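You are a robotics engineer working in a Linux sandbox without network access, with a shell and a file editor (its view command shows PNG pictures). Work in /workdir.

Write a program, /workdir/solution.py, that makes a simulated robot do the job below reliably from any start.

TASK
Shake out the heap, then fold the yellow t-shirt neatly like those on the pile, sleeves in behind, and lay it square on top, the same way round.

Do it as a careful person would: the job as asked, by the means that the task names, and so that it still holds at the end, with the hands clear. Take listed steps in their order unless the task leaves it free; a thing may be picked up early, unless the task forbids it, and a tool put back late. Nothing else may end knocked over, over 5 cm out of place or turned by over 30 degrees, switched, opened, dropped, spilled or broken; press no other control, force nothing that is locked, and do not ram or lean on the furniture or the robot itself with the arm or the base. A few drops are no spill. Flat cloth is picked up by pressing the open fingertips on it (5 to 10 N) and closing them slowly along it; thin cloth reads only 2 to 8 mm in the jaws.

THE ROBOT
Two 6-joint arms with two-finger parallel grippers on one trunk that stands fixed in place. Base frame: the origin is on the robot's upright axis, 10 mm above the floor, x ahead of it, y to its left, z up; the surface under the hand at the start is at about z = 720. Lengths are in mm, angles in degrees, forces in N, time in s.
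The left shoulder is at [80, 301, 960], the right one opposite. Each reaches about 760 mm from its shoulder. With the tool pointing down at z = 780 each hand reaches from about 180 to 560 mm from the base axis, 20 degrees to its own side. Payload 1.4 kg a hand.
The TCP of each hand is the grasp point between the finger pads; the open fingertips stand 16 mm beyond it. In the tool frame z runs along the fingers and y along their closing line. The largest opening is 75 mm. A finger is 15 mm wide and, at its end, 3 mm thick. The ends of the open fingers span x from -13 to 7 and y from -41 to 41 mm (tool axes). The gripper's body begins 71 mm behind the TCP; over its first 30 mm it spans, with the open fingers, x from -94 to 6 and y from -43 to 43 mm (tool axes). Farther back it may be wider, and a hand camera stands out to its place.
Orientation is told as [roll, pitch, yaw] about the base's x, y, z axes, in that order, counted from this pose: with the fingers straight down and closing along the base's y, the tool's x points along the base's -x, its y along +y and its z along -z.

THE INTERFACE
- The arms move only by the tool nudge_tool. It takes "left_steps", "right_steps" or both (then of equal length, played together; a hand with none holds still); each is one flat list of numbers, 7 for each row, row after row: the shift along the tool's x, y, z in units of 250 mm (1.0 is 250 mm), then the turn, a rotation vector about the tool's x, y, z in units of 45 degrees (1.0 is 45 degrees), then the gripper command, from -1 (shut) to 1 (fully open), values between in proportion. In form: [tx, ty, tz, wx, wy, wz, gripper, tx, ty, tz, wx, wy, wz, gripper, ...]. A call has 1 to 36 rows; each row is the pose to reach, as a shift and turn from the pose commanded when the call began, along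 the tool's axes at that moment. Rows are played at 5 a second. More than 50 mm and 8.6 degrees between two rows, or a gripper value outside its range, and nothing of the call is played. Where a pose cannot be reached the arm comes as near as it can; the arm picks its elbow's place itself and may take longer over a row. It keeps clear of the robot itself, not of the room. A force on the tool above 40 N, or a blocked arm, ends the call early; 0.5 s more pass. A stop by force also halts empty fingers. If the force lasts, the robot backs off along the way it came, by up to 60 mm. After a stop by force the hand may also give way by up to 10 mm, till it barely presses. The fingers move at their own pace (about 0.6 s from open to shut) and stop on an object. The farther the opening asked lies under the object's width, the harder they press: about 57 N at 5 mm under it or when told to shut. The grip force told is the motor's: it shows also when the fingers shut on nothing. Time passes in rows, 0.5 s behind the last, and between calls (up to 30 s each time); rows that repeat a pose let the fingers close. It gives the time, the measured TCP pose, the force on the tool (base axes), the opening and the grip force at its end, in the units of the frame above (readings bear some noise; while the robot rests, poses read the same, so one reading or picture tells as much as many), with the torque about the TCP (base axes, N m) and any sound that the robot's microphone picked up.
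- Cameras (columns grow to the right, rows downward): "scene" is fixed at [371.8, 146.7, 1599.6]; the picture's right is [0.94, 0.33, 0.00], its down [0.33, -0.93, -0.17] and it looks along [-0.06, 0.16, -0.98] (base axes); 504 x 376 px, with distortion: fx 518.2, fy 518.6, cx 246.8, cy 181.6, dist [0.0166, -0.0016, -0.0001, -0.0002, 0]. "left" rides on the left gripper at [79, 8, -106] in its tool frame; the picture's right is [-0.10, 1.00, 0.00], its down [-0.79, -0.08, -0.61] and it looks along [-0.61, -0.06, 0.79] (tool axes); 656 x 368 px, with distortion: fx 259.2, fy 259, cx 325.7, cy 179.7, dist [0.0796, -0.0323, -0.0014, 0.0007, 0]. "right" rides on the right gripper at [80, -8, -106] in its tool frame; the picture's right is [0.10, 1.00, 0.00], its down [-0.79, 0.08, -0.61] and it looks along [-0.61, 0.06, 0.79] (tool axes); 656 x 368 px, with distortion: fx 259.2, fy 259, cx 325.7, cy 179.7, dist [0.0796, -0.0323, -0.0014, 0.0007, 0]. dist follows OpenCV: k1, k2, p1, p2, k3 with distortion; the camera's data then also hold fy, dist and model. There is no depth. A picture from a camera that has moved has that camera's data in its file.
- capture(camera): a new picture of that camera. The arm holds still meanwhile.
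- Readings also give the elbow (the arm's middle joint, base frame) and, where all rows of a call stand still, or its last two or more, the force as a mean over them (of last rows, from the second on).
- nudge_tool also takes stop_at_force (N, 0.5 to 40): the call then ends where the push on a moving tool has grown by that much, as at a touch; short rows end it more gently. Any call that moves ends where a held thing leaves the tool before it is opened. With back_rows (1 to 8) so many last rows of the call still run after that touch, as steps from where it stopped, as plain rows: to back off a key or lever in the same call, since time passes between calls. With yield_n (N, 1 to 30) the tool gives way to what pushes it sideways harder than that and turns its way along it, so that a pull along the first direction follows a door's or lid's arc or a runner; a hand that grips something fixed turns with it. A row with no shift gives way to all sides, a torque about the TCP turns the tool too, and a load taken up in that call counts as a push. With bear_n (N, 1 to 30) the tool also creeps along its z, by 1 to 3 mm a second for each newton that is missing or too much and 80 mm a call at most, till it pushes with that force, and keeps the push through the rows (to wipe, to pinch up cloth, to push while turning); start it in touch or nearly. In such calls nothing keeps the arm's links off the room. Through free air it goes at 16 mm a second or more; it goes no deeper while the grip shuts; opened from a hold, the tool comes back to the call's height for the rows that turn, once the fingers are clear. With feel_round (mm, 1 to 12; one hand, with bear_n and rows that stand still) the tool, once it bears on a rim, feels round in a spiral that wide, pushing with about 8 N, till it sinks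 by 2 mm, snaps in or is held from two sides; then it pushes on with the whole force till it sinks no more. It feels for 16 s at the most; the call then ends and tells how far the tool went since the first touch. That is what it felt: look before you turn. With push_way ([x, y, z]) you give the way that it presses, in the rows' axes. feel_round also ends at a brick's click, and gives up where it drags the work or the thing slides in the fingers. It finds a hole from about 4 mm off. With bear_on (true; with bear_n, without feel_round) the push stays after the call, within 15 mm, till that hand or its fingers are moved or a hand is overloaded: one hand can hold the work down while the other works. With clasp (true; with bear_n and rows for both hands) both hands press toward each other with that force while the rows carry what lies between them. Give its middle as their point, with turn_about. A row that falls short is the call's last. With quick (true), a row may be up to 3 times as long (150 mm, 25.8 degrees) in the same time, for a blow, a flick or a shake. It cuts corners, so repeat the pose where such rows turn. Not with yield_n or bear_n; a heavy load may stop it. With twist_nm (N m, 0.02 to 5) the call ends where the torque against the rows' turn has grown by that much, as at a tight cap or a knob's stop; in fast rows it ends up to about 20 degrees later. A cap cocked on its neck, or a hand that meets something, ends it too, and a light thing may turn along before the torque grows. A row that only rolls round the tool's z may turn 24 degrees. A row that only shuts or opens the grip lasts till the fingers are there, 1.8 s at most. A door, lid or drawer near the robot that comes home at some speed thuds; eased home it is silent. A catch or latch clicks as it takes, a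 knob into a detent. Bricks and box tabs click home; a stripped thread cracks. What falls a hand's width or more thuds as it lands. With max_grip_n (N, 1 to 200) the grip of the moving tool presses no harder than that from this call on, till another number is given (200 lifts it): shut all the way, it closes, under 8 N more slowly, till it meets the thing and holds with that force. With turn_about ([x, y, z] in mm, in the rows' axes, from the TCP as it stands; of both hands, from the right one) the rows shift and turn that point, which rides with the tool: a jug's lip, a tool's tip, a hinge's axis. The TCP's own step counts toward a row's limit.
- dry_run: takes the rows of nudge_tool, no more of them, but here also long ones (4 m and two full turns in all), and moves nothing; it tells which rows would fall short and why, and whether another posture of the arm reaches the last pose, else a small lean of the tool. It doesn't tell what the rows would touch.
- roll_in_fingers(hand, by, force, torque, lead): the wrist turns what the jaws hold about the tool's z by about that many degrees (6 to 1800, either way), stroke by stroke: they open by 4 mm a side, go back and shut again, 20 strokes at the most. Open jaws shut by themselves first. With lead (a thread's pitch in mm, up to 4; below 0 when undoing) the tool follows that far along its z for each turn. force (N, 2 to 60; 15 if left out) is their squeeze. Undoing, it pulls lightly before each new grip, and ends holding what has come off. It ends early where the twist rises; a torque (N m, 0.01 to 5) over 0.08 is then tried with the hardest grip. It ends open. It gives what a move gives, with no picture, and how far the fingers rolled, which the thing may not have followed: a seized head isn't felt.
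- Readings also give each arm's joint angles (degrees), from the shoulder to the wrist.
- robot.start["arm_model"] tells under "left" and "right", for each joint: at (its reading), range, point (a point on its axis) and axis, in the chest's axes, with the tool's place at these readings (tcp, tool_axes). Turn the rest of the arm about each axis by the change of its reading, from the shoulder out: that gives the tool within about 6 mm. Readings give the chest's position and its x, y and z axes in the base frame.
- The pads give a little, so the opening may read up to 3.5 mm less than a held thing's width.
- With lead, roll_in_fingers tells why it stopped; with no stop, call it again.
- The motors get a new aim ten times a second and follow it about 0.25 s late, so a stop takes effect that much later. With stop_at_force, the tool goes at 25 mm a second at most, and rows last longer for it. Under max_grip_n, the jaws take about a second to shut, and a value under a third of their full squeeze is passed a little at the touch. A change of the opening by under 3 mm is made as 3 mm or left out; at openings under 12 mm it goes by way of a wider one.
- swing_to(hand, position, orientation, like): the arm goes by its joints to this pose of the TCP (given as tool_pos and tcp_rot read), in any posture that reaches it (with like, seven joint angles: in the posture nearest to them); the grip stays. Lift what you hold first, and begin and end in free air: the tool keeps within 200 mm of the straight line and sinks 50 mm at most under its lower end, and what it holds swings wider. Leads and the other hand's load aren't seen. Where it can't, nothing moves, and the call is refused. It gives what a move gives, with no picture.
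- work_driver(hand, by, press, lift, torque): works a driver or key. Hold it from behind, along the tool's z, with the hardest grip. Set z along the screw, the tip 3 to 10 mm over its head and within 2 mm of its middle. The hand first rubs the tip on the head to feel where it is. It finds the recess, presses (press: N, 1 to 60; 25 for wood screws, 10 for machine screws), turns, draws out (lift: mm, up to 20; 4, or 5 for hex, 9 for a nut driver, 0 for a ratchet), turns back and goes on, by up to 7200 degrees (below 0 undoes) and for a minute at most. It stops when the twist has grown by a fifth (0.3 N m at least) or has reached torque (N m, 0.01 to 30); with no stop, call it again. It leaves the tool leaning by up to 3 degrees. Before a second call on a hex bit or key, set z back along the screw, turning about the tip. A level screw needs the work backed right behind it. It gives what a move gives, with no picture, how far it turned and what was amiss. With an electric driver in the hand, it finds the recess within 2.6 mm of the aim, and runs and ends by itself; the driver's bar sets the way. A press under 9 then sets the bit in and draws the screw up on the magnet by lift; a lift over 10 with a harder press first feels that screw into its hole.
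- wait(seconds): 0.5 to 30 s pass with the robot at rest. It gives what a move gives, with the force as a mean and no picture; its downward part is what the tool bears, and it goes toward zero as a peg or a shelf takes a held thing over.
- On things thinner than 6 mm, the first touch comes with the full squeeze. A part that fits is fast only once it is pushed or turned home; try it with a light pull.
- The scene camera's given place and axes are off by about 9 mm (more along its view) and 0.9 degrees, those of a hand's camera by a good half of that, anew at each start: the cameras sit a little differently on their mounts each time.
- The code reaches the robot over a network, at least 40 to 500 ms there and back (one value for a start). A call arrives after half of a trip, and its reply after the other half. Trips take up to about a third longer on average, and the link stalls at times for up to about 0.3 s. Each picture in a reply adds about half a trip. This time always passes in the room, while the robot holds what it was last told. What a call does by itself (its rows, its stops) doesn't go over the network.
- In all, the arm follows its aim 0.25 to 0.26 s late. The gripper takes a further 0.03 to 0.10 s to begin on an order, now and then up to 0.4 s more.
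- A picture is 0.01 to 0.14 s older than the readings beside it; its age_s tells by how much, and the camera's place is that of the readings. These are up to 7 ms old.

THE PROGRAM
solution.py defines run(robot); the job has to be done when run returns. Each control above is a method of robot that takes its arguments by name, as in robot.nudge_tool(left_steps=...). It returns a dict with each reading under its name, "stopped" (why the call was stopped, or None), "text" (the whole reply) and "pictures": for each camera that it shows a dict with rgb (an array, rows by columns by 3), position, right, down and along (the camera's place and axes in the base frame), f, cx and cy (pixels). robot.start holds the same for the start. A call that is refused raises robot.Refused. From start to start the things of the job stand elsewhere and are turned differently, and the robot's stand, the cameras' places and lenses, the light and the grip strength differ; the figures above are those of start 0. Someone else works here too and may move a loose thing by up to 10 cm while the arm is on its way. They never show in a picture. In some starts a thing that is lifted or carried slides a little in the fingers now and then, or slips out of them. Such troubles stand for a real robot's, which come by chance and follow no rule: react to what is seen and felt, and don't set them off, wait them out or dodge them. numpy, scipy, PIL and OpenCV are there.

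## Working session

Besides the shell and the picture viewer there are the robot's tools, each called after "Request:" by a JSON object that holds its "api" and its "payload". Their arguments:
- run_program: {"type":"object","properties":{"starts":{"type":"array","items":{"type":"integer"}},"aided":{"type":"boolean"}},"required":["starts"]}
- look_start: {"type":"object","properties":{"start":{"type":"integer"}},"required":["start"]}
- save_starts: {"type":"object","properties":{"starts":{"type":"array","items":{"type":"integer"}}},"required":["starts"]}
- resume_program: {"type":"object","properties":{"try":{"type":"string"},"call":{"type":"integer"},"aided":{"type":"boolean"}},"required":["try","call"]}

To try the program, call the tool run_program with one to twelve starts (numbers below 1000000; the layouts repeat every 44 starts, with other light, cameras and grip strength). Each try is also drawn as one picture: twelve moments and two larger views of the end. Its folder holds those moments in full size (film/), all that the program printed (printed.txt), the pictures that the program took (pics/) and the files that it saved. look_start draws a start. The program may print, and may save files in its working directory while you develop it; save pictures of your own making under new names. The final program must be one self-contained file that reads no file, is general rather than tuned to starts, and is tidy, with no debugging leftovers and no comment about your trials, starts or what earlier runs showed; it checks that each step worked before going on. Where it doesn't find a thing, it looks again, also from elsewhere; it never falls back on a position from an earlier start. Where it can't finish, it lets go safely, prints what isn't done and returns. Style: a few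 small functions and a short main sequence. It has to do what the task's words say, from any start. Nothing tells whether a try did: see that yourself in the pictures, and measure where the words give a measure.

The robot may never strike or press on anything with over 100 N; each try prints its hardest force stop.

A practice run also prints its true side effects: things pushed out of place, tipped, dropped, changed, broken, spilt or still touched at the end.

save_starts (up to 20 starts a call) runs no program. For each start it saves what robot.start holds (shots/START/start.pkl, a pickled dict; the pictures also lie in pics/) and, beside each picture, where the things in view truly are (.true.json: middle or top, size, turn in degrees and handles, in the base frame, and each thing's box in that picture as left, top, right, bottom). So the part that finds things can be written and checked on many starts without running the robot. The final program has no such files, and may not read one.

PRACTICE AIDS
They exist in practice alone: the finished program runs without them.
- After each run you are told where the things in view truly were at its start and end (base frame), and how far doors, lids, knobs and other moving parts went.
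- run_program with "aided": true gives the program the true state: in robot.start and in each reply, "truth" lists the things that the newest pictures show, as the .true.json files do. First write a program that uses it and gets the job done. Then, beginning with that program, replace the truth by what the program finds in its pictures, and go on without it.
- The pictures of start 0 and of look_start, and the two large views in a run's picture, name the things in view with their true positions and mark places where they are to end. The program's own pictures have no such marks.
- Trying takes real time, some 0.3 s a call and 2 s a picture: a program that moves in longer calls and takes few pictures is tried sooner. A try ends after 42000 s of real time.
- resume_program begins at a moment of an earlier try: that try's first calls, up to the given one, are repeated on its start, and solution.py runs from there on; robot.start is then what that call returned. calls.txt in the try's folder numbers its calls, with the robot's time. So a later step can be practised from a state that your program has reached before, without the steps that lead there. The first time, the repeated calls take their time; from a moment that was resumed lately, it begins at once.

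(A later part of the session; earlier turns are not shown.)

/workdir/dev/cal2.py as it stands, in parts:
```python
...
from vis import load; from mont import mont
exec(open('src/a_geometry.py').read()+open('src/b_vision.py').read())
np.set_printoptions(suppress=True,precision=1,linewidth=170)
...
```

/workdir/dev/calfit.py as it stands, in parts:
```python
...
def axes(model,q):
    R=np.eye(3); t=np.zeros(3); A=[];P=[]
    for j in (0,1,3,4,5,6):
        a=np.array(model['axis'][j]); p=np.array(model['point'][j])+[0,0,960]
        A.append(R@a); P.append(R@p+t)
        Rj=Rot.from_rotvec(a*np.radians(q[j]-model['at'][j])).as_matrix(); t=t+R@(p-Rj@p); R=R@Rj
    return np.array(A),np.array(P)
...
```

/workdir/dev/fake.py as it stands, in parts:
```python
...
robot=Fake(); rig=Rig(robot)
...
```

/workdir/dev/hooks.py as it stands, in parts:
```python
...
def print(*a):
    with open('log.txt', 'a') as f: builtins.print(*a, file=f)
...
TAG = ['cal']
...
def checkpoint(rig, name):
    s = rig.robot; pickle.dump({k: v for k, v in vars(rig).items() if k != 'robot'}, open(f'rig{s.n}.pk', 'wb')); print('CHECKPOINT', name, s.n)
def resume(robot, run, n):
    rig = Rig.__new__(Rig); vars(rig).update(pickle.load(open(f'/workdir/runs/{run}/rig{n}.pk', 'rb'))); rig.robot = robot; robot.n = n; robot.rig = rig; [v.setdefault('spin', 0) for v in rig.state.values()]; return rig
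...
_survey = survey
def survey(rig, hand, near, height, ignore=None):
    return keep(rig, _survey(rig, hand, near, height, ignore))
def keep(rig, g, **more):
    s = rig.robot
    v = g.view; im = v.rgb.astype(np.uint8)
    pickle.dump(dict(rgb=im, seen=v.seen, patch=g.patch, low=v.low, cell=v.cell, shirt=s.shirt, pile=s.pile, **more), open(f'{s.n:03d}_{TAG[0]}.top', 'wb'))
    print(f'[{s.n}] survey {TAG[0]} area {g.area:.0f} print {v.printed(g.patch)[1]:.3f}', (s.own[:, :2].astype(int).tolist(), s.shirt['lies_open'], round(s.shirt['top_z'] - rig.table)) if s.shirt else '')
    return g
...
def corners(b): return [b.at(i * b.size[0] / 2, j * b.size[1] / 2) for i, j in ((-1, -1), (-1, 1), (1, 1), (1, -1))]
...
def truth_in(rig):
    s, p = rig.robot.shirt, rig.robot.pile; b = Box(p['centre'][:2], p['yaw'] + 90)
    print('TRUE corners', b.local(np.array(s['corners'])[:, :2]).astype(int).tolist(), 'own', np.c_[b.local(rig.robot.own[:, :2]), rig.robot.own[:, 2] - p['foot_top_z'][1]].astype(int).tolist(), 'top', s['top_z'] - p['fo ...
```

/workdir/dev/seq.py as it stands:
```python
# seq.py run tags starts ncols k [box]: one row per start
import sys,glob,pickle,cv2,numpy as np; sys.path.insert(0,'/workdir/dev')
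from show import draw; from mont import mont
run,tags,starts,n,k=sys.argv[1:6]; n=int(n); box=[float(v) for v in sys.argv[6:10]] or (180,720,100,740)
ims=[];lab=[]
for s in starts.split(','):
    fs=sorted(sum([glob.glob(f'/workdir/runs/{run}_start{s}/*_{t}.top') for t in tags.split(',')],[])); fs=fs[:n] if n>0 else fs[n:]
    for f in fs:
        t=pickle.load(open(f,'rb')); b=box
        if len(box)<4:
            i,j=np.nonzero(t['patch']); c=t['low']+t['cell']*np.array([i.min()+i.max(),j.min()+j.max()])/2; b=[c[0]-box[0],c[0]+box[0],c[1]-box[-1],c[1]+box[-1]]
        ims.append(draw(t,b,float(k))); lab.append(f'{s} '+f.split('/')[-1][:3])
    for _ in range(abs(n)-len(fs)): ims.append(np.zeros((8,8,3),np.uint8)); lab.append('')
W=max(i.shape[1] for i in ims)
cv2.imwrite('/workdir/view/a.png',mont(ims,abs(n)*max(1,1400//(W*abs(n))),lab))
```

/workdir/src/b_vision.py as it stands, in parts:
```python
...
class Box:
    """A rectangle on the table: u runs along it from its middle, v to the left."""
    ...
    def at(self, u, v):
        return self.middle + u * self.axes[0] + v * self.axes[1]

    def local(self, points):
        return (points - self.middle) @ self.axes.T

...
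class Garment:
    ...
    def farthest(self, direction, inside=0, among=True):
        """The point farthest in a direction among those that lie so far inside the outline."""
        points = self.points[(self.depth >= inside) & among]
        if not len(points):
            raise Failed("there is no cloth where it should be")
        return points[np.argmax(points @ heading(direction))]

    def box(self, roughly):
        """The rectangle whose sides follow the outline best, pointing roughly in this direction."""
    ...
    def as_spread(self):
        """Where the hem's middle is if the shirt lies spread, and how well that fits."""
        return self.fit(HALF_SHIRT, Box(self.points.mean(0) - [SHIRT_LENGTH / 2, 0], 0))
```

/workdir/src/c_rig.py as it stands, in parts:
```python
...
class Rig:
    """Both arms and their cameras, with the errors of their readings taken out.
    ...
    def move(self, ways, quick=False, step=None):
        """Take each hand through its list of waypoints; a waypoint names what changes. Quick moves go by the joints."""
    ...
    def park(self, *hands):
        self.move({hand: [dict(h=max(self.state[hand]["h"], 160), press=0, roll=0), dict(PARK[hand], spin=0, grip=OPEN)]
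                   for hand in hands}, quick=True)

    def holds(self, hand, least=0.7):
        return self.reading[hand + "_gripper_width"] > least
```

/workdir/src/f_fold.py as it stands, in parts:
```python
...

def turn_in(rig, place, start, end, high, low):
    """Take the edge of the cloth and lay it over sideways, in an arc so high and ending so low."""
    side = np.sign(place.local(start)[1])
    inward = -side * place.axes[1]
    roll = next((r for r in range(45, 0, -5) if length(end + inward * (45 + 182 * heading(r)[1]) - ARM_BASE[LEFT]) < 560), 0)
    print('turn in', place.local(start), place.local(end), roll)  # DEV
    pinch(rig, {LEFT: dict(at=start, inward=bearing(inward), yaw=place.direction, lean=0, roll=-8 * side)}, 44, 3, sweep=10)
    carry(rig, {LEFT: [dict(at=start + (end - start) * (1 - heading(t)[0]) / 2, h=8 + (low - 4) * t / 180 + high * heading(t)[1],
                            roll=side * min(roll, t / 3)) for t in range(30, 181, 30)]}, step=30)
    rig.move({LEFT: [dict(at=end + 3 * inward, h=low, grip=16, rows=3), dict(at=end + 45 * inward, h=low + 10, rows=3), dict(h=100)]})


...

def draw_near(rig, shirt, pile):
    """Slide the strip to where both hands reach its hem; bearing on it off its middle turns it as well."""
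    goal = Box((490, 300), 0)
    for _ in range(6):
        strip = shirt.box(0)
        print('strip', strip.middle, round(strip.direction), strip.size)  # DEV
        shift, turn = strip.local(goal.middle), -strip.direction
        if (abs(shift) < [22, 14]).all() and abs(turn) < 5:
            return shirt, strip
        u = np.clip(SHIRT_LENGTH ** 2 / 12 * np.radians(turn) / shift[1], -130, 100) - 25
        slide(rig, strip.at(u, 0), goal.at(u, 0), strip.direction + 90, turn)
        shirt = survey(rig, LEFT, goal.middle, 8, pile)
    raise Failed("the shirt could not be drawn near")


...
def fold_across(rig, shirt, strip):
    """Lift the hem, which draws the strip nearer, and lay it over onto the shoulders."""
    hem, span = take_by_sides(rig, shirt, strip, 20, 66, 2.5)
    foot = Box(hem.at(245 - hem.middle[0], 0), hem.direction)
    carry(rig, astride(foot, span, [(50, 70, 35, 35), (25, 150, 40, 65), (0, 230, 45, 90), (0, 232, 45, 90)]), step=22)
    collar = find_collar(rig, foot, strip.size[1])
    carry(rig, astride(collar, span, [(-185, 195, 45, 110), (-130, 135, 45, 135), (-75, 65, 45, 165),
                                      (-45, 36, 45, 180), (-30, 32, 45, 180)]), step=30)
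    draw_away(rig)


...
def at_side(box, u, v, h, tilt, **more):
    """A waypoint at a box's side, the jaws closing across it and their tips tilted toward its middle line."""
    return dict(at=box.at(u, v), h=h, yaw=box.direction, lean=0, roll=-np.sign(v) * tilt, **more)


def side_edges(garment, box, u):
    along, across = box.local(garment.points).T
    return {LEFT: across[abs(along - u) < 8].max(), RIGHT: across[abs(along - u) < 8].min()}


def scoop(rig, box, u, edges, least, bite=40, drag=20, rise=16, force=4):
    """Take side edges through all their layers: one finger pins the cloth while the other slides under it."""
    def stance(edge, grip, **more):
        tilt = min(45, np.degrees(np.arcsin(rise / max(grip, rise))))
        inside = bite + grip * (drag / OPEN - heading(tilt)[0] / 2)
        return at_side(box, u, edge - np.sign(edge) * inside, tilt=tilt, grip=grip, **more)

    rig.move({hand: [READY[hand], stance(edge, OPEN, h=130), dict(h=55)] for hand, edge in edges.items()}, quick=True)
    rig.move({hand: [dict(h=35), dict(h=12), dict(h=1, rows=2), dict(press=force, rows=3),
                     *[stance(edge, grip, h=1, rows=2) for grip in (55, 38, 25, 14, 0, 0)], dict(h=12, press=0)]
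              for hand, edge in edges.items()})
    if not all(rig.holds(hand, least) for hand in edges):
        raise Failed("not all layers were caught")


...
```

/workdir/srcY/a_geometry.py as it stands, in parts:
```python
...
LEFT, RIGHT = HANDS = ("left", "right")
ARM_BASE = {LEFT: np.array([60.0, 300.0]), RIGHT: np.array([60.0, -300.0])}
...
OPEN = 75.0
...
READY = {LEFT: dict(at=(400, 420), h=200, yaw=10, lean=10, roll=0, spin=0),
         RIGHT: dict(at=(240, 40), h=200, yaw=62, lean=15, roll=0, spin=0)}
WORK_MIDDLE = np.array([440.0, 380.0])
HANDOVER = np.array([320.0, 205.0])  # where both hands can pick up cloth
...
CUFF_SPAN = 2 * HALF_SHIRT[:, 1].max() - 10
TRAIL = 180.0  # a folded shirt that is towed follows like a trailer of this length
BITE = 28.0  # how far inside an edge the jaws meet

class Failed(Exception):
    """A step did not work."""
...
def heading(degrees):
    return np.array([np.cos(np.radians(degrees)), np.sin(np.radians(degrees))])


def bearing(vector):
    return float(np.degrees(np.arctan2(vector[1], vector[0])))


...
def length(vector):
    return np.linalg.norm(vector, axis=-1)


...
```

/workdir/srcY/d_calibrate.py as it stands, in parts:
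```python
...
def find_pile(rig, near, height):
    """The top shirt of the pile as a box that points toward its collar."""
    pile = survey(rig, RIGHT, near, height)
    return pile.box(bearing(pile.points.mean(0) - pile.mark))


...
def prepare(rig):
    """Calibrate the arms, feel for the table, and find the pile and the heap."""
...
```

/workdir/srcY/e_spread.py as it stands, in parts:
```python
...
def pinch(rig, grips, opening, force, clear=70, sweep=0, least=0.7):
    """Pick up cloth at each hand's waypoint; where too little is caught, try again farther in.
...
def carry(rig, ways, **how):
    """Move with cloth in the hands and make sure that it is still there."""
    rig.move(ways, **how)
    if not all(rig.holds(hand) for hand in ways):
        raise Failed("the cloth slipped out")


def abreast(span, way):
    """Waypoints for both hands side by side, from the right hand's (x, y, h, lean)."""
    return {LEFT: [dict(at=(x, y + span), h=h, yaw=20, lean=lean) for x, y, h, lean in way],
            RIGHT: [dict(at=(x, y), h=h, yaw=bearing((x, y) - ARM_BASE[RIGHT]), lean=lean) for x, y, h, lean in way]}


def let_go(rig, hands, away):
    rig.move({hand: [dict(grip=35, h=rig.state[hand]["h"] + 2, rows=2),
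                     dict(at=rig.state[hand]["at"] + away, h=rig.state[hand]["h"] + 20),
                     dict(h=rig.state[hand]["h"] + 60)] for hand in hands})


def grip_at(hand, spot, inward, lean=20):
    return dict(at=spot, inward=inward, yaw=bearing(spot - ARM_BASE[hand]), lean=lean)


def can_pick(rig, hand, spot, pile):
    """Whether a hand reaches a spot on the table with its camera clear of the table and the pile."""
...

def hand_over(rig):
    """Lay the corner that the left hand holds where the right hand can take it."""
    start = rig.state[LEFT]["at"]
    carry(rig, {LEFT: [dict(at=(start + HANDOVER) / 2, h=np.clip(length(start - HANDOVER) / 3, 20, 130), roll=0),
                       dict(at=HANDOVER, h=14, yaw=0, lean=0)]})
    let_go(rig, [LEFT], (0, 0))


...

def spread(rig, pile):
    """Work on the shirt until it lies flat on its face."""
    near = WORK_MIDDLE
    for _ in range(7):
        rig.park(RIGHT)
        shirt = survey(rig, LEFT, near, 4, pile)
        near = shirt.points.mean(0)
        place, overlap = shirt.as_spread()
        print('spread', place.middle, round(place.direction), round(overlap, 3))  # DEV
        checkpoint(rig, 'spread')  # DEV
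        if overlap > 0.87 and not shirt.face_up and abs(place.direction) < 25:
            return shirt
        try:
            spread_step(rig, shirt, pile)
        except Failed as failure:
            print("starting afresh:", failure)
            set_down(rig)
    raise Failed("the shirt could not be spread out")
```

View /workdir/view/a.png

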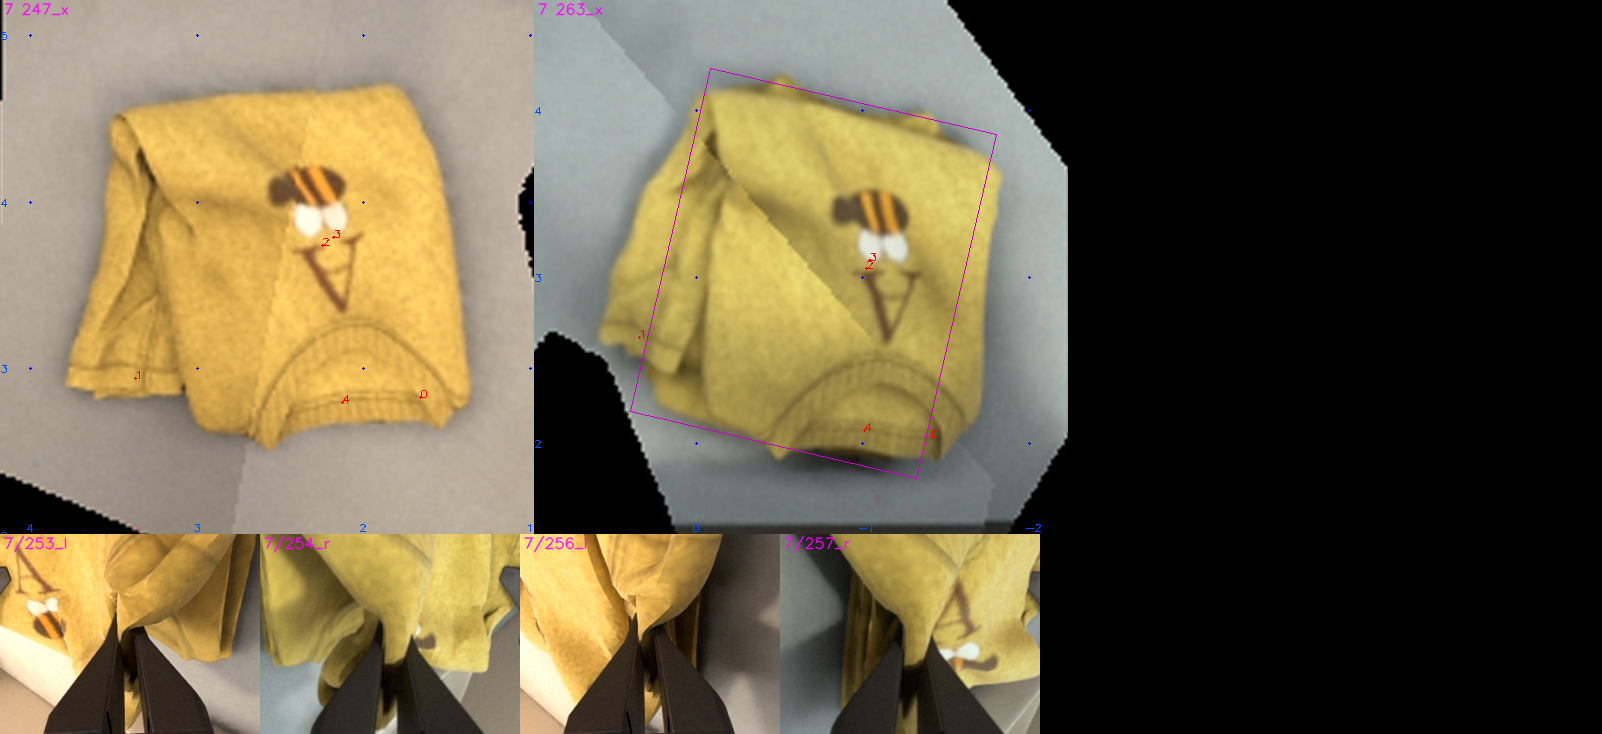

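```bash
cd /workdir; python3 - <<'E'
s=open('src/e_spread.py').read()
s=s[:s.index('def hand_over')]+'''def hand_over(rig, grip, spot):
    """Take a corner with the left hand and lay it where the right hand can take it."""
    pinch(rig, {LEFT: dict(grip, yaw=bearing(grip["at"] - ARM_BASE[LEFT]), lean=0)}, 28, 4, clear=150)
    high = np.clip(length(grip["at"] - spot) / 3, 20, 130)
    carry(rig, {LEFT: [dict(at=(grip["at"] + spot) / 2, h=high), dict(at=spot, h=14, yaw=0, lean=0)]})
    let_go(rig, [LEFT], (0, 0))


def set_down(rig):
    """Lower whatever the hands hold, let it go and move them aside."""
    holding = [hand for hand in HANDS if rig.state[hand]["grip"] < 10 and rig.holds(hand)]
    aloft = any(rig.state[hand]["h"] > 150 for hand in holding)
    with suppress(Failed):
        if aloft and len(holding) == 2:
            lay_away(rig, length(rig.state[LEFT]["at"] - rig.state[RIGHT]["at"]))
        elif aloft:
            hand, spot = (LEFT, WORK_MIDDLE) if LEFT in holding else (RIGHT, HANDOVER + [0, 50])
            rig.park(RIGHT if hand == LEFT else LEFT)
            rig.move({hand: [dict(grip_at(hand, spot, 0, 40), roll=0, spin=0), dict(h=70)]})
    with suppress(Failed):
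        rig.move({hand: [dict(grip=50, press=0, rows=4)] for hand in HANDS})
    for hand in HANDS:
        with suppress(Failed):
            rig.park(hand)


# ---------------------------------------------------------------- spreading the shirt

def ends(shirt):
    """Grips for the two corners that lie farthest apart: the one nearer to the right arm comes first."""
    hull = cv2.convexHull(shirt.outline.astype(np.float32))[:, 0]
    a, b = np.unravel_index(length(hull[:, None] - hull).argmax(), (len(hull),) * 2)
    near, far = sorted(hull[[a, b]], key=lambda p: length(p - ARM_BASE[RIGHT]))
    along = bearing(far - near)
    return (grip_at(RIGHT, shirt.farthest(along + 180, 12), along),
            grip_at(LEFT, shirt.farthest(along, 12), along + 180))


def lay_away(rig, span):
    """Lower the hanging shirt onto the table so that its lower end comes to lie near the robot."""
    carry(rig, abreast(span, [(250, 185, 400, 50), (245, 185, 310, 40), (385, 210, 160, 42), (515, 236, 70, 45)]), step=38)


def shake_out(rig, right, left):
    """Lift the shirt by its cuffs, stretch it, shake it and lay it down."""
    pinch(rig, {LEFT: left, RIGHT: right}, 28, 4, 150)
    carry(rig, {hand: [dict(h=150, lean=42)] + way for hand, way in abreast(CUFF_SPAN - 100, [(420, 180, 430, 60)]).items()})
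    carry(rig, abreast(CUFF_SPAN, [(420, 180, 430, 60)]), step=25)
    carry(rig, abreast(CUFF_SPAN, [(480, 180, 480, 72), (380, 180, 400, 52)] * 3 + [(420, 180, 430, 60)]), quick=True, step=140)
    lay_away(rig, CUFF_SPAN)
    let_go(rig, HANDS, (0, 0))


def swap_cuffs(rig, shirt, pile):
    """Lay the left cuff in front of the right one; gives grips with which each hand takes the other's cuff."""
    hand_over(rig, grip_at(LEFT, shirt.farthest(70, 12), -110), HANDOVER)
    shirt = survey(rig, LEFT, HANDOVER + [80, 80], 4, pile)
    return (grip_at(RIGHT, shirt.farthest(-120, 12, length(shirt.points - HANDOVER) < 65), 60, 28),
            grip_at(LEFT, shirt.farthest(-60, 12, shirt.points[:, 0] > HANDOVER[0] + 80), 120))


def fling(rig, right, left):
    """Take the shirt by the corners of its hem and fling it out flat."""
    pinch(rig, {LEFT: left, RIGHT: right}, 36, 4.5)
    span = length(rig.state[LEFT]["at"] - rig.state[RIGHT]["at"]) + 5
    carry(rig, abreast(span, [(370, 255, 250, 50), (260, 265, 490, 75)], 58))
    carry(rig, abreast(span, [(388, 255, 480, 80), (515, 242, 485, 86), (517, 242, 490, 86), (512, 242, 361, 75), (480, 250, 233, 60),
                              (432, 262, 123, 45), (362, 272, 54, 35), (295, 280, 20, 30), (270, 282, 10, 28)], 58), quick=True, step=147)
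    let_go(rig, HANDS, (-20, 0))


def spread_step(rig, shirt, pile):
    """Do what brings the shirt nearer to lying flat on its face, hem toward the robot."""
    right, left = grip_at(RIGHT, shirt.farthest(-135, 20), 45), grip_at(LEFT, shirt.farthest(135, 20), -45)
    hem = left["at"] - right["at"]
    opened = shirt.area > 80000 and 235 < length(hem) < 310 and abs(bearing(hem) - 90) < 25
    print('opened', opened, round(length(hem)), round(bearing(hem)), right["at"])  # DEV
    if not opened:
        right, left = ends(shirt)
    if opened and shirt.face_up:
        shake_out(rig, *swap_cuffs(rig, shirt, pile))
    elif not can_pick(rig, RIGHT, right["at"], pile):
        spot = next((spot for spot in np.linspace(right["at"], HANDOVER, 20) if can_pick(rig, RIGHT, spot, pile)), HANDOVER)
        hand_over(rig, right, spot + 25 * heading(bearing(HANDOVER - right["at"])))
    elif opened:
        fling(rig, right, dict(left, yaw=20, lean=0))
    else:
        shake_out(rig, right, left)


'''+s[s.index('def spread(rig'):]
s=s.replace('''def abreast(span, way):''','''def abreast(span, way, yaw=None):''').replace('yaw=bearing((x, y) - ARM_BASE[RIGHT]), lean=lean)','yaw=yaw or bearing((x, y) - ARM_BASE[RIGHT]), lean=lean)')
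open('src/e_spread.py','w').write(s)

s=open('src/f_fold.py').read()
a=s.index('def turn_in'); b=s.index('def draw_near')
s=s[:a]+'''def turn_in(rig, place, start, end, high, low, lean):
    """Take the edge of the cloth and lay it over sideways, in an arc so high and ending so low."""
    side = np.sign(place.local(start)[1])
    inward = -side * place.axes[1]
    roll = next((r for r in range(45, 0, -5) if length(end + inward * (45 + 182 * heading(r)[1]) - ARM_BASE[LEFT]) < 560), 0)
    print('turn in', start, place.local(start), place.local(end), roll)  # DEV
    pinch(rig, {LEFT: dict(at=start, inward=bearing(inward), yaw=place.direction, lean=lean, roll=-8 * side)}, 44, 3, 110, sweep=10)
    carry(rig, {LEFT: [dict(at=start + (end - start) * (1 - heading(t)[0]) / 2, h=8 + (low - 4) * t / 180 + high * heading(t)[1],
                            lean=lean * (1 - t / 180), roll=side * min(roll, t / 3)) for t in range(30, 181, 30)]}, step=30)
    rig.move({LEFT: [dict(at=end + 3 * inward, h=low, grip=16, rows=3), dict(at=end + 45 * inward, h=low + 10, rows=3), dict(h=100)]})


def fold_sides(rig, shirt, pile):
    """Fold both sides and their sleeves onto the back, narrower at the hem, which is to lie hidden."""
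    place, _ = shirt.as_spread()
    print('place', place.middle, place.direction, _)  # DEV
    for side in (-1, 1):
        for first, last, u, v, wider, high, low, lean in ((50, 60, 55, 154, -25, 52, 16, 0), (230, 390, 305, 220, 8, 75, 22, 18)):
            along = place.local(shirt.points)[:, 0]
            start = shirt.farthest(place.direction + 90 * side, 17, (along > first) & (along < last))
            reach = min(v, abs(place.local(start)[1]) + 55)
            turn_in(rig, place, start, place.at(u, 2 * CREEP + side * (pile.size[1] + wider - reach)), high, low, lean)
            shirt = survey(rig, LEFT, place.at(210, 0), 6, pile)
    return shirt


'''+s[b:]
s=s.replace("goal = Box((490, 300), 0)","goal = Box((485, 298), 5)").replace("shift, turn = strip.local(goal.middle), -strip.direction","shift, turn = strip.local(goal.middle), goal.direction - strip.direction")
s=s.replace("""[(-185, 195, 45, 110), (-130, 135, 45, 135), (-75, 65, 45, 165),
                                      (-45, 36, 45, 180), (-30, 32, 45, 180)]""","""[(-222, 185, 45, 110), (-175, 125, 45, 135), (-122, 62, 45, 165),
                                      (-92, 36, 45, 180), (-77, 32, 45, 180)]""")
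s=s.replace("""    collar = find_collar(rig, foot, strip.size[1])
""","""    collar = find_collar(rig, foot, strip.size[1])
    collar.middle = collar.at(0, 15)
""")
a=s.index('def scoop')
s=s[:a]+'''def scoop(rig, box, u, edges, bite, least):
    """Take side edges through all their layers: one finger pins the cloth while the other slides under it."""
    def stance(edge, grip, **more):
        tilt = np.degrees(np.arcsin(14 / max(grip, 27)))
        return at_side(box, u, edge - np.sign(edge) * (bite + grip * (0.25 - heading(tilt)[0] / 2)), tilt=tilt, grip=grip, **more)

    rig.move({hand: [READY[hand], stance(edge, OPEN, h=130), dict(h=55)] for hand, edge in edges.items()}, quick=True)
    for bite in (bite, bite + 8, bite + 16):
        rig.move({hand: [stance(edge, OPEN, h=40, rows=3), dict(h=12), dict(h=1, rows=2), dict(press=5, rows=3),
                         *[stance(edge, grip, h=1, rows=2) for grip in (55, 38, 25, 14, 0, 0)], dict(h=12, press=0)]
                  for hand, edge in edges.items()})
        edges = {hand: edge for hand, edge in edges.items() if not rig.holds(hand, least)}
        if not edges:
            return
    raise Failed("not all layers were caught")


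def turn_over(rig, shirt, packet):
    """Lift the packet's right edge, draw it toward the right arm and turn it face up like a page."""
    left, right = side_edges(shirt, packet, BALANCE).values()
    scoop(rig, packet, BALANCE, {LEFT: right}, 40, 5.5)
    held = packet.local(rig.state[LEFT]["at"])[1]
    page, hinge = left - held - 12, Box((350, 205), 0)
    carry(rig, {LEFT: [dict(at=packet.at(BALANCE, held + 5), h=0.5 * page, roll=40)] + [
        dict(at=hinge.at(0, v * page), h=h * page, yaw=0, roll=roll) for v, h, roll in (
            (-0.7, 0.85, 30), (-0.4, 1, 20), (-0.1, 1, 5), (0.25, 0.9, -20), (0.65, 0.55, -50), (0.92, 0.22, -65), (1.05, 0.1, -65))]}, step=22)
    rig.move({LEFT: [dict(at=hinge.at(0, 1.05 * page + out), h=h, grip=45, rows=4) for out, h in ((3, 4), (55, 14), (65, 100))]})


def lay_on_pile(rig, shirt, packet, pile, top):
    """Lift the packet by the middle of both sides and set it on the pile."""
    scoop(rig, packet, BALANCE, side_edges(shirt, packet, BALANCE), 40, 5.5)
    held = {hand: packet.local(rig.state[hand]["at"])[1] for hand in HANDS}

    def way(box, points, **more):
        return {hand: [at_side(box, BALANCE, v + np.sign(v) * out, h, 45, **more) for out, h in points] for hand, v in held.items()}

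    carry(rig, way(packet, [(6, 50), (4, top + 95)]), step=18)
    carry(rig, way(pile, [(4, top + 95)]), step=22)
    carry(rig, way(pile, [(10, top + 30), (12, top + 10)]), step=15)
    rig.move(way(pile, [(15, top + 2), (60, top + 12), (70, top + 90)], grip=45, rows=4))
'''
open('src/f_fold.py','w').write(s)
s=open('src/a_geometry.py').read()
s=s.replace('''TRAIL = 180.0  # a folded shirt that is towed follows like a trailer of this length
''','''CREEP = 9.0  # the side folds are made so far to the left, as they roll back when the packet is turned over
BALANCE = -10.0  # where the packet is held, from its middle toward the collar
''')
open('src/a_geometry.py','w').write(s)
E
cat > dev/main.py <<'E'
def stage(rig, name, pile, top):
    rig.pb = (pile.middle, pile.direction, pile.size); rig.ph = top; checkpoint(rig, name); TAG[0] = name
def main(robot, at=None):
    order = ['spread', 'sides', 'near', 'across', 'flip', 'lay']
    if at:
        rig = resume(robot, *at[:2]); pile = Box(*rig.pb); top = rig.ph; order = order[order.index(at[2]):order.index(at[3]) + 1]; TAG[0] = 'was'
        if at[2] != 'spread': shirt = survey(rig, LEFT, np.array([420, 340]), 18 if at[2] in ('flip', 'lay') else 6, pile); strip = shirt.box(0)
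    else:
        rig = Rig(robot); pile, top = prepare(rig); print('pile', pile.middle, pile.direction, pile.size, top)
    for name in order:
        stage(rig, name, pile, top)
        if name == 'spread': shirt = spread(rig, pile)
        if name == 'sides': shirt = fold_sides(rig, shirt, pile)
        if name == 'near': shirt, strip = draw_near(rig, shirt, pile)
        if name == 'across': fold_across(rig, shirt, strip); rig.park(RIGHT)
        if name == 'flip': turn_over(rig, shirt, shirt.box(0))
        if name in ('across', 'flip'): shirt = survey(rig, LEFT, np.array([360, 300]), 18, pile); b = shirt.box(0); print('BOX', name, b.middle, round(b.direction), b.size)
        if name == 'lay':
            rig.park(LEFT); TAG[0] = 'pile'; pile = find_pile(rig, pile.middle, top - 8); print('pile', pile.middle, pile.direction, pile.size); TAG[0] = 'lay'
            lay_on_pile(rig, shirt, shirt.box(0), pile, top); rig.park(LEFT); stage(rig, 'end', pile, top)
            g = keep(rig, _survey(rig, RIGHT, pile.middle, top + 22), polys=[corners(pile)]); b = g.box(pile.direction)
            print('END', pile.local(b.middle), round(b.direction - pile.direction), b.size - pile.size); rig.park(RIGHT)
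            if robot.shirt: truth_in(rig)
E
python3 dev/fake.py <<'E'
hands=snap=checkpoint=keep=lambda *a,**k:0
robot.verbose=0; rig.park(*HANDS); A=np.array
print('swap'); shake_out(rig, grip_at(RIGHT,A([320.,205]),60,28), grip_at(LEFT,A([490.,245]),120))
robot.verbose=1; print('fling'); fling(rig, grip_at(RIGHT,A([260.,270]),45), dict(grip_at(LEFT,A([260.,540]),-45),yaw=20,lean=0))
robot.verbose=0; rig.park(RIGHT); print('sides'); pl=Box((255,415),0)
for s,e,l in (((55,-144),(55,19),0),((280,-200),(305,51),18),((55,144),(55,18),0),((300,210),(305,-15),18)): turn_in(rig,pl,pl.at(*s),pl.at(*e),60,20,l)
class G: pass
def fakeg(b):
    g=G(); g.points=A([b.at(u,v) for u in np.linspace(-1,1,60)*b.size[0]/2 for v in np.linspace(-1,1,9)*b.size[1]/2]); return g
find_collar=lambda rig,foot,w: Box(foot.at(240,0),foot.direction)
robot.verbose=1
b=Box((485,298),5,(415,150)); print('across'); fold_across(rig,fakeg(b),b); rig.park(RIGHT)
b=Box((370,295),3,(240,190)); print('flip'); turn_over(rig,fakeg(b),b)
b=Box((360,285),0,(235,190)); print('lay'); rig.park(LEFT); lay_on_pile(rig,fakeg(b),b,Box((350,-200),20),42)
E
dev/mk2.sh < dev/main.py
```

```text
swap
fling
rows 8 gap 125@5 camh 121 camx 217 l [257. 539. 791.] lean -0..36 r [257. 261. 792.] lean 15..44
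rows 17 gap 154@0 camh 56 camx 213 l [257. 539. 758.] lean -2..0 r [257. 261. 759.] lean 22..27
rows 15 gap 85@14 camh 119 camx 229 l [ 245.  534. 1231.] lean 2..75 r [ 251.  251. 1231.] lean 28..76
rows 9 gap 158@8 camh 80 camx 200 l [261. 554. 757.] lean 25..86 r [264. 273. 757.] lean 30..82
rows 5 gap 149@4 camh 81 camx 198 l [241. 554. 817.] lean 25..25 r [246. 272. 817.] lean 29..30
sides
turn in [310. 271.] [  55. -144.] [55. 19.] 45
turn in [535. 215.] [ 280. -200.] [305.  51.] 10
turn in [310. 559.] [ 55. 144.] [55. 18.] 45
turn in [555. 625.] [300. 210.] [305. -15.] 45
across
rows 12 gap 52@11 camh 169 camx 210 l [290. 341. 795.] lean -0..10 r [307. 221. 797.] lean 1..15
rows 17 gap 41@16 camh 91 camx 208 l [291. 330. 758.] lean -1..-0 r [306. 231. 758.] lean 1..3
rows 18 gap 55@0 camh 139 camx 211 l [239. 331. 983.] lean -44..-1 r [250. 217. 978.] lean 1..45
rows 15 gap 93@0 camh 114 camx 261 l [404. 363. 778.] lean -43..-19 r [407. 248. 773.] lean -0..45
rows 8 gap 97@0 camh 114 camx 327 l [399. 418. 859.] lean -22..-17 r [413. 193. 855.] lean -0..0
rows 10 gap 210@0 camh 251 camx 999 r [ 284. -480.  987.] lean 0..19
flip
rows 11 gap 451@10 camh 182 camx 283 l [361. 218. 808.] lean -28..10
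rows 22 gap 429@14 camh 99 camx 280 l [360. 231. 756.] lean -1..-0
rows 30 gap 362@9 camh 65 camx 268 l [347. 364. 751.] lean -0..-0
rows 12 gap 665@11 camh 68 camx 231 l [342. 427. 858.] lean -0..6
lay
rows 7 gap 524@3 camh 197 camx 240 l [227. 635. 967.] lean -3..10
rows 10 gap 88@9 camh 150 camx 226 l [347. 361. 808.] lean -0..10 r [342. 208. 809.] lean 10..27
rows 22 gap 85@4 camh 78 camx 230 l [347. 348. 756.] lean -1..-0 r [347. 222. 756.] lean -2..20
rows 8 gap 109@0 camh 124 camx 268 l [347. 355. 878.] lean -0..-0 r [347. 215. 878.] lean -0..-0
rows 31 gap 116@14 camh 223 camx 214 l [ 314. -138.  878.] lean -0..-0 r [ 362. -271.  878.] lean -0..0
rows 7 gap 120@0 camh 138 camx 211 l [ 311. -131.  793.] lean -0..-0 r [ 365. -278.  793.] lean -0..-0
rows 12 gap 135@0 camh 140 camx 191 l [291. -76. 889.] lean -2..-0 r [ 382. -333.  890.] lean -0..6
```

Request:
{"api": "run_program", "payload": {"starts": [0,1,2,3,5,7,9,10,12,13,16,18], "aided": true}}

```text
start 0: the program ran to its end; ended at 292 s after 192 calls; force stops 0; side effects: none; picture: runs/081_start0/film.png
truly, at the start (base frame, mm): yellow t-shirt middle [441.0, 305.0, 752.0], its own corners (two of the hem, then the upper outer ends) [[438.0, 384.0, 722.0], [445.0, 312.0, 722.0], [341.0, 258.0, 721.0], [519.0, 358.0, 721.0]], the middle of its top edge [416.0, 222.0, 725.0], 20% lying open; folded yellow t-shirt middle [356.0, -78.0, 752.0], turned -105.0 degrees; folded yellow t-shirt middle [366.0, -79.0, 730.0], turned -108.0 degrees
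truly, at the end (base frame, mm): yellow t-shirt middle [394.0, 344.0, 732.0], its own corners (two of the hem, then the upper outer ends) [[509.0, 433.0, 749.0], [431.0, 274.0, 741.0], [281.0, 216.0, 725.0], [276.0, 499.0, 721.0]], the middle of its top edge [236.0, 301.0, 723.0], 57% lying open; laundry basket middle [695.0, -14.0, 763.0], turned -96.0 degrees; folded yellow t-shirt middle [356.0, -78.0, 752.0], turned -105.0 degrees; folded yellow t-shirt middle [366.0, -79.0, 730.0], turned -108.0 degrees
CRASH

start 1: the program ran to its end; ended at 392 s after 233 calls; force stops 0; side effects: none; picture: runs/081_start1/film.png
truly, at the start (base frame, mm): yellow t-shirt middle [437.0, 291.0, 756.0], its own corners (two of the hem, then the upper outer ends) [[437.0, 370.0, 726.0], [442.0, 298.0, 726.0], [336.0, 248.0, 726.0], [517.0, 341.0, 726.0]], the middle of its top edge [409.0, 209.0, 730.0], 20% lying open; folded yellow t-shirt middle [367.0, -92.0, 756.0], turned -95.0 degrees; folded yellow t-shirt middle [377.0, -91.0, 735.0], turned -97.0 degrees
truly, at the end (base frame, mm): yellow t-shirt middle [358.0, -103.0, 786.0], its own corners (two of the hem, then the upper outer ends) [[399.0, -53.0, 793.0], [401.0, -149.0, 779.0], [378.0, -82.0, 785.0], [400.0, -148.0, 807.0]], the middle of its top edge [455.0, -114.0, 768.0], 22% lying open

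start 2: the program ran to its end; ended at 384 s after 215 calls; force stops 0; side effects: none; picture: runs/081_start2/film.png
truly, at the start (base frame, mm): yellow t-shirt middle [433.0, 175.0, 765.0], its own corners (two of the hem, then the upper outer ends) [[429.0, 96.0, 735.0], [428.0, 168.0, 734.0], [536.0, 213.0, 734.0], [351.0, 129.0, 734.0]], the middle of its top edge [465.0, 256.0, 738.0], 20% lying open; folded yellow t-shirt middle [338.0, -150.0, 764.0], turned -115.0 degrees; folded yellow t-shirt middle [348.0, -148.0, 743.0], turned -118.0 degrees
truly, at the end (base frame, mm): yellow t-shirt middle [324.0, -154.0, 793.0], its own corners (two of the hem, then the upper outer ends) [[380.0, -140.0, 784.0], [380.0, -221.0, 791.0], [345.0, -159.0, 780.0], [340.0, -212.0, 806.0]], the middle of its top edge [425.0, -202.0, 776.0], 25% lying open; folded yellow t-shirt middle [339.0, -148.0, 764.0], turned -115.0 degrees; folded yellow t-shirt middle [349.0, -147.0, 743.0], turned -118.0 degrees

start 3: the program ran to its end; ended at 379 s after 240 calls; force stops 0; side effects: none; picture: runs/081_start3/film.png
truly, at the start (base frame, mm): yellow t-shirt middle [459.0, 178.0, 757.0], its own corners (two of the hem, then the upper outer ends) [[459.0, 257.0, 726.0], [464.0, 184.0, 726.0], [358.0, 134.0, 726.0], [539.0, 227.0, 726.0]], the middle of its top edge [431.0, 95.0, 730.0], 20% lying open; folded yellow t-shirt middle [391.0, -192.0, 756.0], turned -77.0 degrees; folded yellow t-shirt middle [401.0, -181.0, 735.0], turned -80.0 degrees
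truly, at the end (base frame, mm): yellow t-shirt middle [375.0, -210.0, 785.0], its own corners (two of the hem, then the upper outer ends) [[416.0, -219.0, 789.0], [443.0, -251.0, 781.0], [413.0, -182.0, 785.0], [435.0, -246.0, 797.0]], the middle of its top edge [472.0, -190.0, 768.0], 23% lying open; folded yellow t-shirt middle [390.0, -189.0, 756.0], turned -77.0 degrees; folded yellow t-shirt middle [400.0, -179.0, 735.0], turned -80.0 degrees

start 5: the program ran to its end; ended at 44 s after 54 calls; force stops 0; side effects: none; picture: runs/081_start5/film.png
truly, at the start (base frame, mm): yellow t-shirt middle [407.0, 230.0, 769.0], its own corners (two of the hem, then the upper outer ends) [[403.0, 309.0, 739.0], [412.0, 237.0, 739.0], [309.0, 182.0, 739.0], [484.0, 285.0, 739.0]], the middle of its top edge [384.0, 147.0, 743.0], 20% lying open; folded yellow t-shirt middle [347.0, -103.0, 769.0], turned -89.0 degrees; folded yellow t-shirt middle [357.0, -99.0, 748.0], turned -91.0 degrees
truly, at the end (base frame, mm): yellow t-shirt middle [407.0, 230.0, 769.0], its own corners (two of the hem, then the upper outer ends) [[403.0, 309.0, 739.0], [412.0, 237.0, 739.0], [309.0, 182.0, 739.0], [484.0, 285.0, 739.0]], the middle of its top edge [384.0, 147.0, 743.0], 20% lying open; folded yellow t-shirt middle [347.0, -103.0, 769.0], turned -89.0 degrees; folded yellow t-shirt middle [357.0, -99.0, 748.0], turned -91.0 degrees; laundry basket middle [646.0, -125.0, 780.0], turned -90.0 degrees
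CRASH

start 7: the program ran to its end; ended at 360 s after 201 calls; force stops 0; side effects: none; picture: runs/081_start7/film.png
truly, at the start (base frame, mm): yellow t-shirt middle [401.0, 321.0, 771.0], its own corners (two of the hem, then the upper outer ends) [[406.0, 242.0, 741.0], [397.0, 314.0, 741.0], [499.0, 371.0, 741.0], [324.0, 266.0, 741.0]], the middle of its top edge [423.0, 405.0, 745.0], 20% lying open; folded yellow t-shirt middle [319.0, -70.0, 771.0], turned -103.0 degrees; folded yellow t-shirt middle [329.0, -70.0, 750.0], turned -105.0 degrees
truly, at the end (base frame, mm): yellow t-shirt middle [302.0, -76.0, 800.0], its own corners (two of the hem, then the upper outer ends) [[355.0, -55.0, 793.0], [343.0, -122.0, 796.0], [340.0, -85.0, 787.0], [335.0, -133.0, 812.0]], the middle of its top edge [397.0, -92.0, 783.0], 24% lying open

start 9: the program ran to its end; ended at 371 s after 226 calls; force stops 0; side effects: none; picture: runs/081_start9/film.png
truly, at the start (base frame, mm): yellow t-shirt middle [476.0, 313.0, 764.0], its own corners (two of the hem, then the upper outer ends) [[478.0, 234.0, 733.0], [472.0, 306.0, 733.0], [576.0, 358.0, 733.0], [397.0, 261.0, 733.0]], the middle of its top edge [502.0, 396.0, 737.0], 20% lying open; folded yellow t-shirt middle [403.0, -84.0, 763.0], turned -103.0 degrees; folded yellow t-shirt middle [413.0, -87.0, 742.0], turned -106.0 degrees
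truly, at the end (base frame, mm): yellow t-shirt middle [386.0, -91.0, 792.0], its own corners (two of the hem, then the upper outer ends) [[476.0, -65.0, 784.0], [414.0, -132.0, 775.0], [409.0, -65.0, 793.0], [366.0, -110.0, 791.0]], the middle of its top edge [494.0, -97.0, 780.0], 21% lying open

start 10: the program ran to its end; ended at 373 s after 209 calls; force stops 0; side effects: none; picture: runs/081_start10/film.png
truly, at the start (base frame, mm): yellow t-shirt middle [459.0, 261.0, 766.0], its own corners (two of the hem, then the upper outer ends) [[460.0, 182.0, 735.0], [454.0, 254.0, 735.0], [559.0, 306.0, 735.0], [380.0, 210.0, 735.0]], the middle of its top edge [485.0, 344.0, 739.0], 20% lying open; folded yellow t-shirt middle [380.0, -83.0, 765.0], turned -59.0 degrees; folded yellow t-shirt middle [385.0, -78.0, 744.0], turned -62.0 degrees
truly, at the end (base frame, mm): yellow t-shirt middle [373.0, -100.0, 796.0], its own corners (two of the hem, then the upper outer ends) [[430.0, -51.0, 789.0], [437.0, -116.0, 799.0], [386.0, -83.0, 788.0], [420.0, -126.0, 813.0]], the middle of its top edge [460.0, -58.0, 777.0], 23% lying open

start 12: the program ran to its end; ended at 349 s after 212 calls; force stops 0; side effects: none; picture: runs/081_start12/film.png
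truly, at the start (base frame, mm): yellow t-shirt middle [444.0, 323.0, 752.0], its own corners (two of the hem, then the upper outer ends) [[447.0, 244.0, 722.0], [439.0, 316.0, 722.0], [542.0, 372.0, 722.0], [366.0, 270.0, 722.0]], the middle of its top edge [467.0, 407.0, 725.0], 20% lying open; folded yellow t-shirt middle [362.0, 49.0, 752.0], turned -116.0 degrees; folded yellow t-shirt middle [371.0, 53.0, 730.0], turned -119.0 degrees
truly, at the end (base frame, mm): yellow t-shirt middle [339.0, 48.0, 781.0], its own corners (two of the hem, then the upper outer ends) [[412.0, 66.0, 782.0], [350.0, -4.0, 794.0], [356.0, 33.0, 774.0], [372.0, -3.0, 793.0]], the middle of its top edge [431.0, 6.0, 764.0], 24% lying open

start 13: the program ran to its end; ended at 335 s after 216 calls; force stops 0; side effects: none; picture: runs/081_start13/film.png
truly, at the start (base frame, mm): yellow t-shirt middle [456.0, 337.0, 760.0], its own corners (two of the hem, then the upper outer ends) [[460.0, 258.0, 730.0], [451.0, 330.0, 730.0], [554.0, 386.0, 730.0], [379.0, 283.0, 730.0]], the middle of its top edge [479.0, 421.0, 734.0], 20% lying open; folded yellow t-shirt middle [386.0, 31.0, 760.0], turned -104.0 degrees; folded yellow t-shirt middle [396.0, 30.0, 739.0], turned -107.0 degrees
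truly, at the end (base frame, mm): yellow t-shirt middle [368.0, 27.0, 790.0], its own corners (two of the hem, then the upper outer ends) [[435.0, 48.0, 778.0], [406.0, -35.0, 790.0], [415.0, 39.0, 780.0], [391.0, -16.0, 807.0]], the middle of its top edge [474.0, 4.0, 772.0], 24% lying open

start 16: the program ran to its end; ended at 394 s after 213 calls; force stops 0; side effects: none; picture: runs/081_start16/film.png
truly, at the start (base frame, mm): yellow t-shirt middle [422.0, 298.0, 760.0], its own corners (two of the hem, then the upper outer ends) [[428.0, 219.0, 730.0], [418.0, 291.0, 730.0], [519.0, 350.0, 729.0], [346.0, 242.0, 729.0]], the middle of its top edge [442.0, 383.0, 733.0], 20% lying open; folded yellow t-shirt middle [425.0, -104.0, 759.0], turned -74.0 degrees; folded yellow t-shirt middle [435.0, -91.0, 738.0], turned -76.0 degrees
truly, at the end (base frame, mm): yellow t-shirt middle [411.0, -112.0, 787.0], its own corners (two of the hem, then the upper outer ends) [[448.0, -47.0, 790.0], [479.0, -153.0, 797.0], [438.0, -123.0, 776.0], [455.0, -142.0, 801.0]], the middle of its top edge [521.0, -75.0, 771.0], 28% lying open

start 18: the program ran to its end; ended at 309 s after 205 calls; force stops 0; side effects: none; picture: runs/081_start18/film.png
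truly, at the start (base frame, mm): yellow t-shirt middle [384.0, 325.0, 766.0], its own corners (two of the hem, then the upper outer ends) [[394.0, 247.0, 736.0], [380.0, 318.0, 735.0], [478.0, 381.0, 735.0], [311.0, 265.0, 735.0]], the middle of its top edge [400.0, 410.0, 739.0], 20% lying open; folded yellow t-shirt middle [350.0, 23.0, 765.0], turned -109.0 degrees; folded yellow t-shirt middle [358.0, 28.0, 744.0], turned -112.0 degrees; laundry basket middle [659.0, -27.0, 777.0], turned -86.0 degrees
truly, at the end (base frame, mm): yellow t-shirt middle [331.0, 24.0, 793.0], its own corners (two of the hem, then the upper outer ends) [[411.0, 57.0, 791.0], [367.0, -36.0, 800.0], [376.0, 8.0, 781.0], [348.0, -27.0, 811.0]], the middle of its top edge [426.0, 6.0, 777.0], 25% lying open
```

```bash
cd /workdir && cat > dev/sum.sh <<'E'
#!/bin/bash
cd /workdir; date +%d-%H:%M; for d in $(ls -d runs/$1* | sort -t t -k3 -n); do echo "${d#runs/}: $(grep -h -E "${2:-^spread|CHECK|BOX|END|Failed|afresh|Error}" $d/log.txt | grep -v raise | sed -e 's/CHECKPOINT //' -e 's/<run_path>.//' | cut -c1-${W:-70} | tr -s ' ' | tr '\n' ';')"; done
E
chmod +x dev/sum.sh; dev/sum.sh 081 "CHECKPOINT [^s]|CHECKPOINT si|BOX|END|Failed|afresh|Error"; python3 dev/seq.py 081 spread 0,1,2,3,5,7,9,10,12,13,16,18 10 3.6
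```

```text
04-10:30
081_start0: starting afresh: stopped in row 5 (right hand): the held thing left th;starting afresh: stopped in row 5 (right hand): the held thing left th;Failed: the shirt could not be spread out;
081_start1: sides 145;near 183;across 195;BOX across [370.2 321. ] -4 [236.4 183.5];flip 207;BOX flip [357.8 278.9] -2 [218.9 147.1];lay 216;end 228;END [0.9 0.6] 1 [-5.2 -5.8];
081_start2: sides 129;near 167;across 179;BOX across [360.4 327. ] 2 [228.3 178.7];flip 190;BOX flip [359.2 282. ] -1 [211.1 175.8];lay 198;end 210;END [ 1.3 -2.3] 2 [-6.8 1.9];
081_start3: sides 154;near 192;across 204;BOX across [365.7 317.7] -1 [235.7 182. ];flip 215;BOX flip [365.6 283.1] -5 [222.3 164.2];lay 223;end 235;END [-5.8 -0.8] 0 [-4.2 0.9];
081_start5: Failed: [ 408. -179.] is out of the left hand's reach;
081_start7: sides 115;near 153;across 165;BOX across [375.1 307.1] 5 [235.7 180.4];flip 176;BOX flip [363.3 285.8] -6 [224.5 166.6];lay 184;end 196;END [ 0.4 -0.5] 3 [-6.9 -2.9];
081_start9: sides 136;near 178;across 190;BOX across [359.4 332. ] -9 [223.8 182.5];flip 201;BOX flip [356.9 293.4] -4 [219. 157.2];lay 209;end 221;END [-2.4 -2.2] 1 [-10.1 -4.1];
081_start10: sides 123;near 161;across 173;BOX across [376. 309.4] 4 [231.3 179.7];flip 184;BOX flip [358.8 283.4] -4 [219.8 165.1];lay 192;end 204;END [-3.1 -1.3] 1 [-9.4 -1.1];
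081_start12: sides 124;near 162;across 176;BOX across [362.3 307.8] 0 [233.8 190.6];flip 187;BOX flip [365.1 291.3] -5 [221.3 166.1];lay 195;end 207;END [-4.2 -6.7] 0 [-1.8 -8.6];
081_start13: sides 130;near 168;across 180;BOX across [365.3 308.6] 1 [233.7 182. ];flip 191;BOX flip [359. 283.2] -6 [217.4 161.5];lay 199;end 211;END [-4.7 -6.1] 0 [-6.8 -7. ];
081_start16: sides 125;near 165;across 177;BOX across [363.2 311.8] 0 [238.6 187.6];flip 188;BOX flip [359.6 288.6] -9 [224.9 184.3];lay 196;end 208;END [-2.1 -0.8] 2 [-3.3 3.2];
081_start18: sides 119;near 157;across 169;BOX across [365.8 292.3] 3 [232.8 184.3];flip 180;BOX flip [360.2 289.2] -8 [219.5 174.4];lay 188;end 200;END [-4.4 -2.7] 2 [-3.5 0.3];
```

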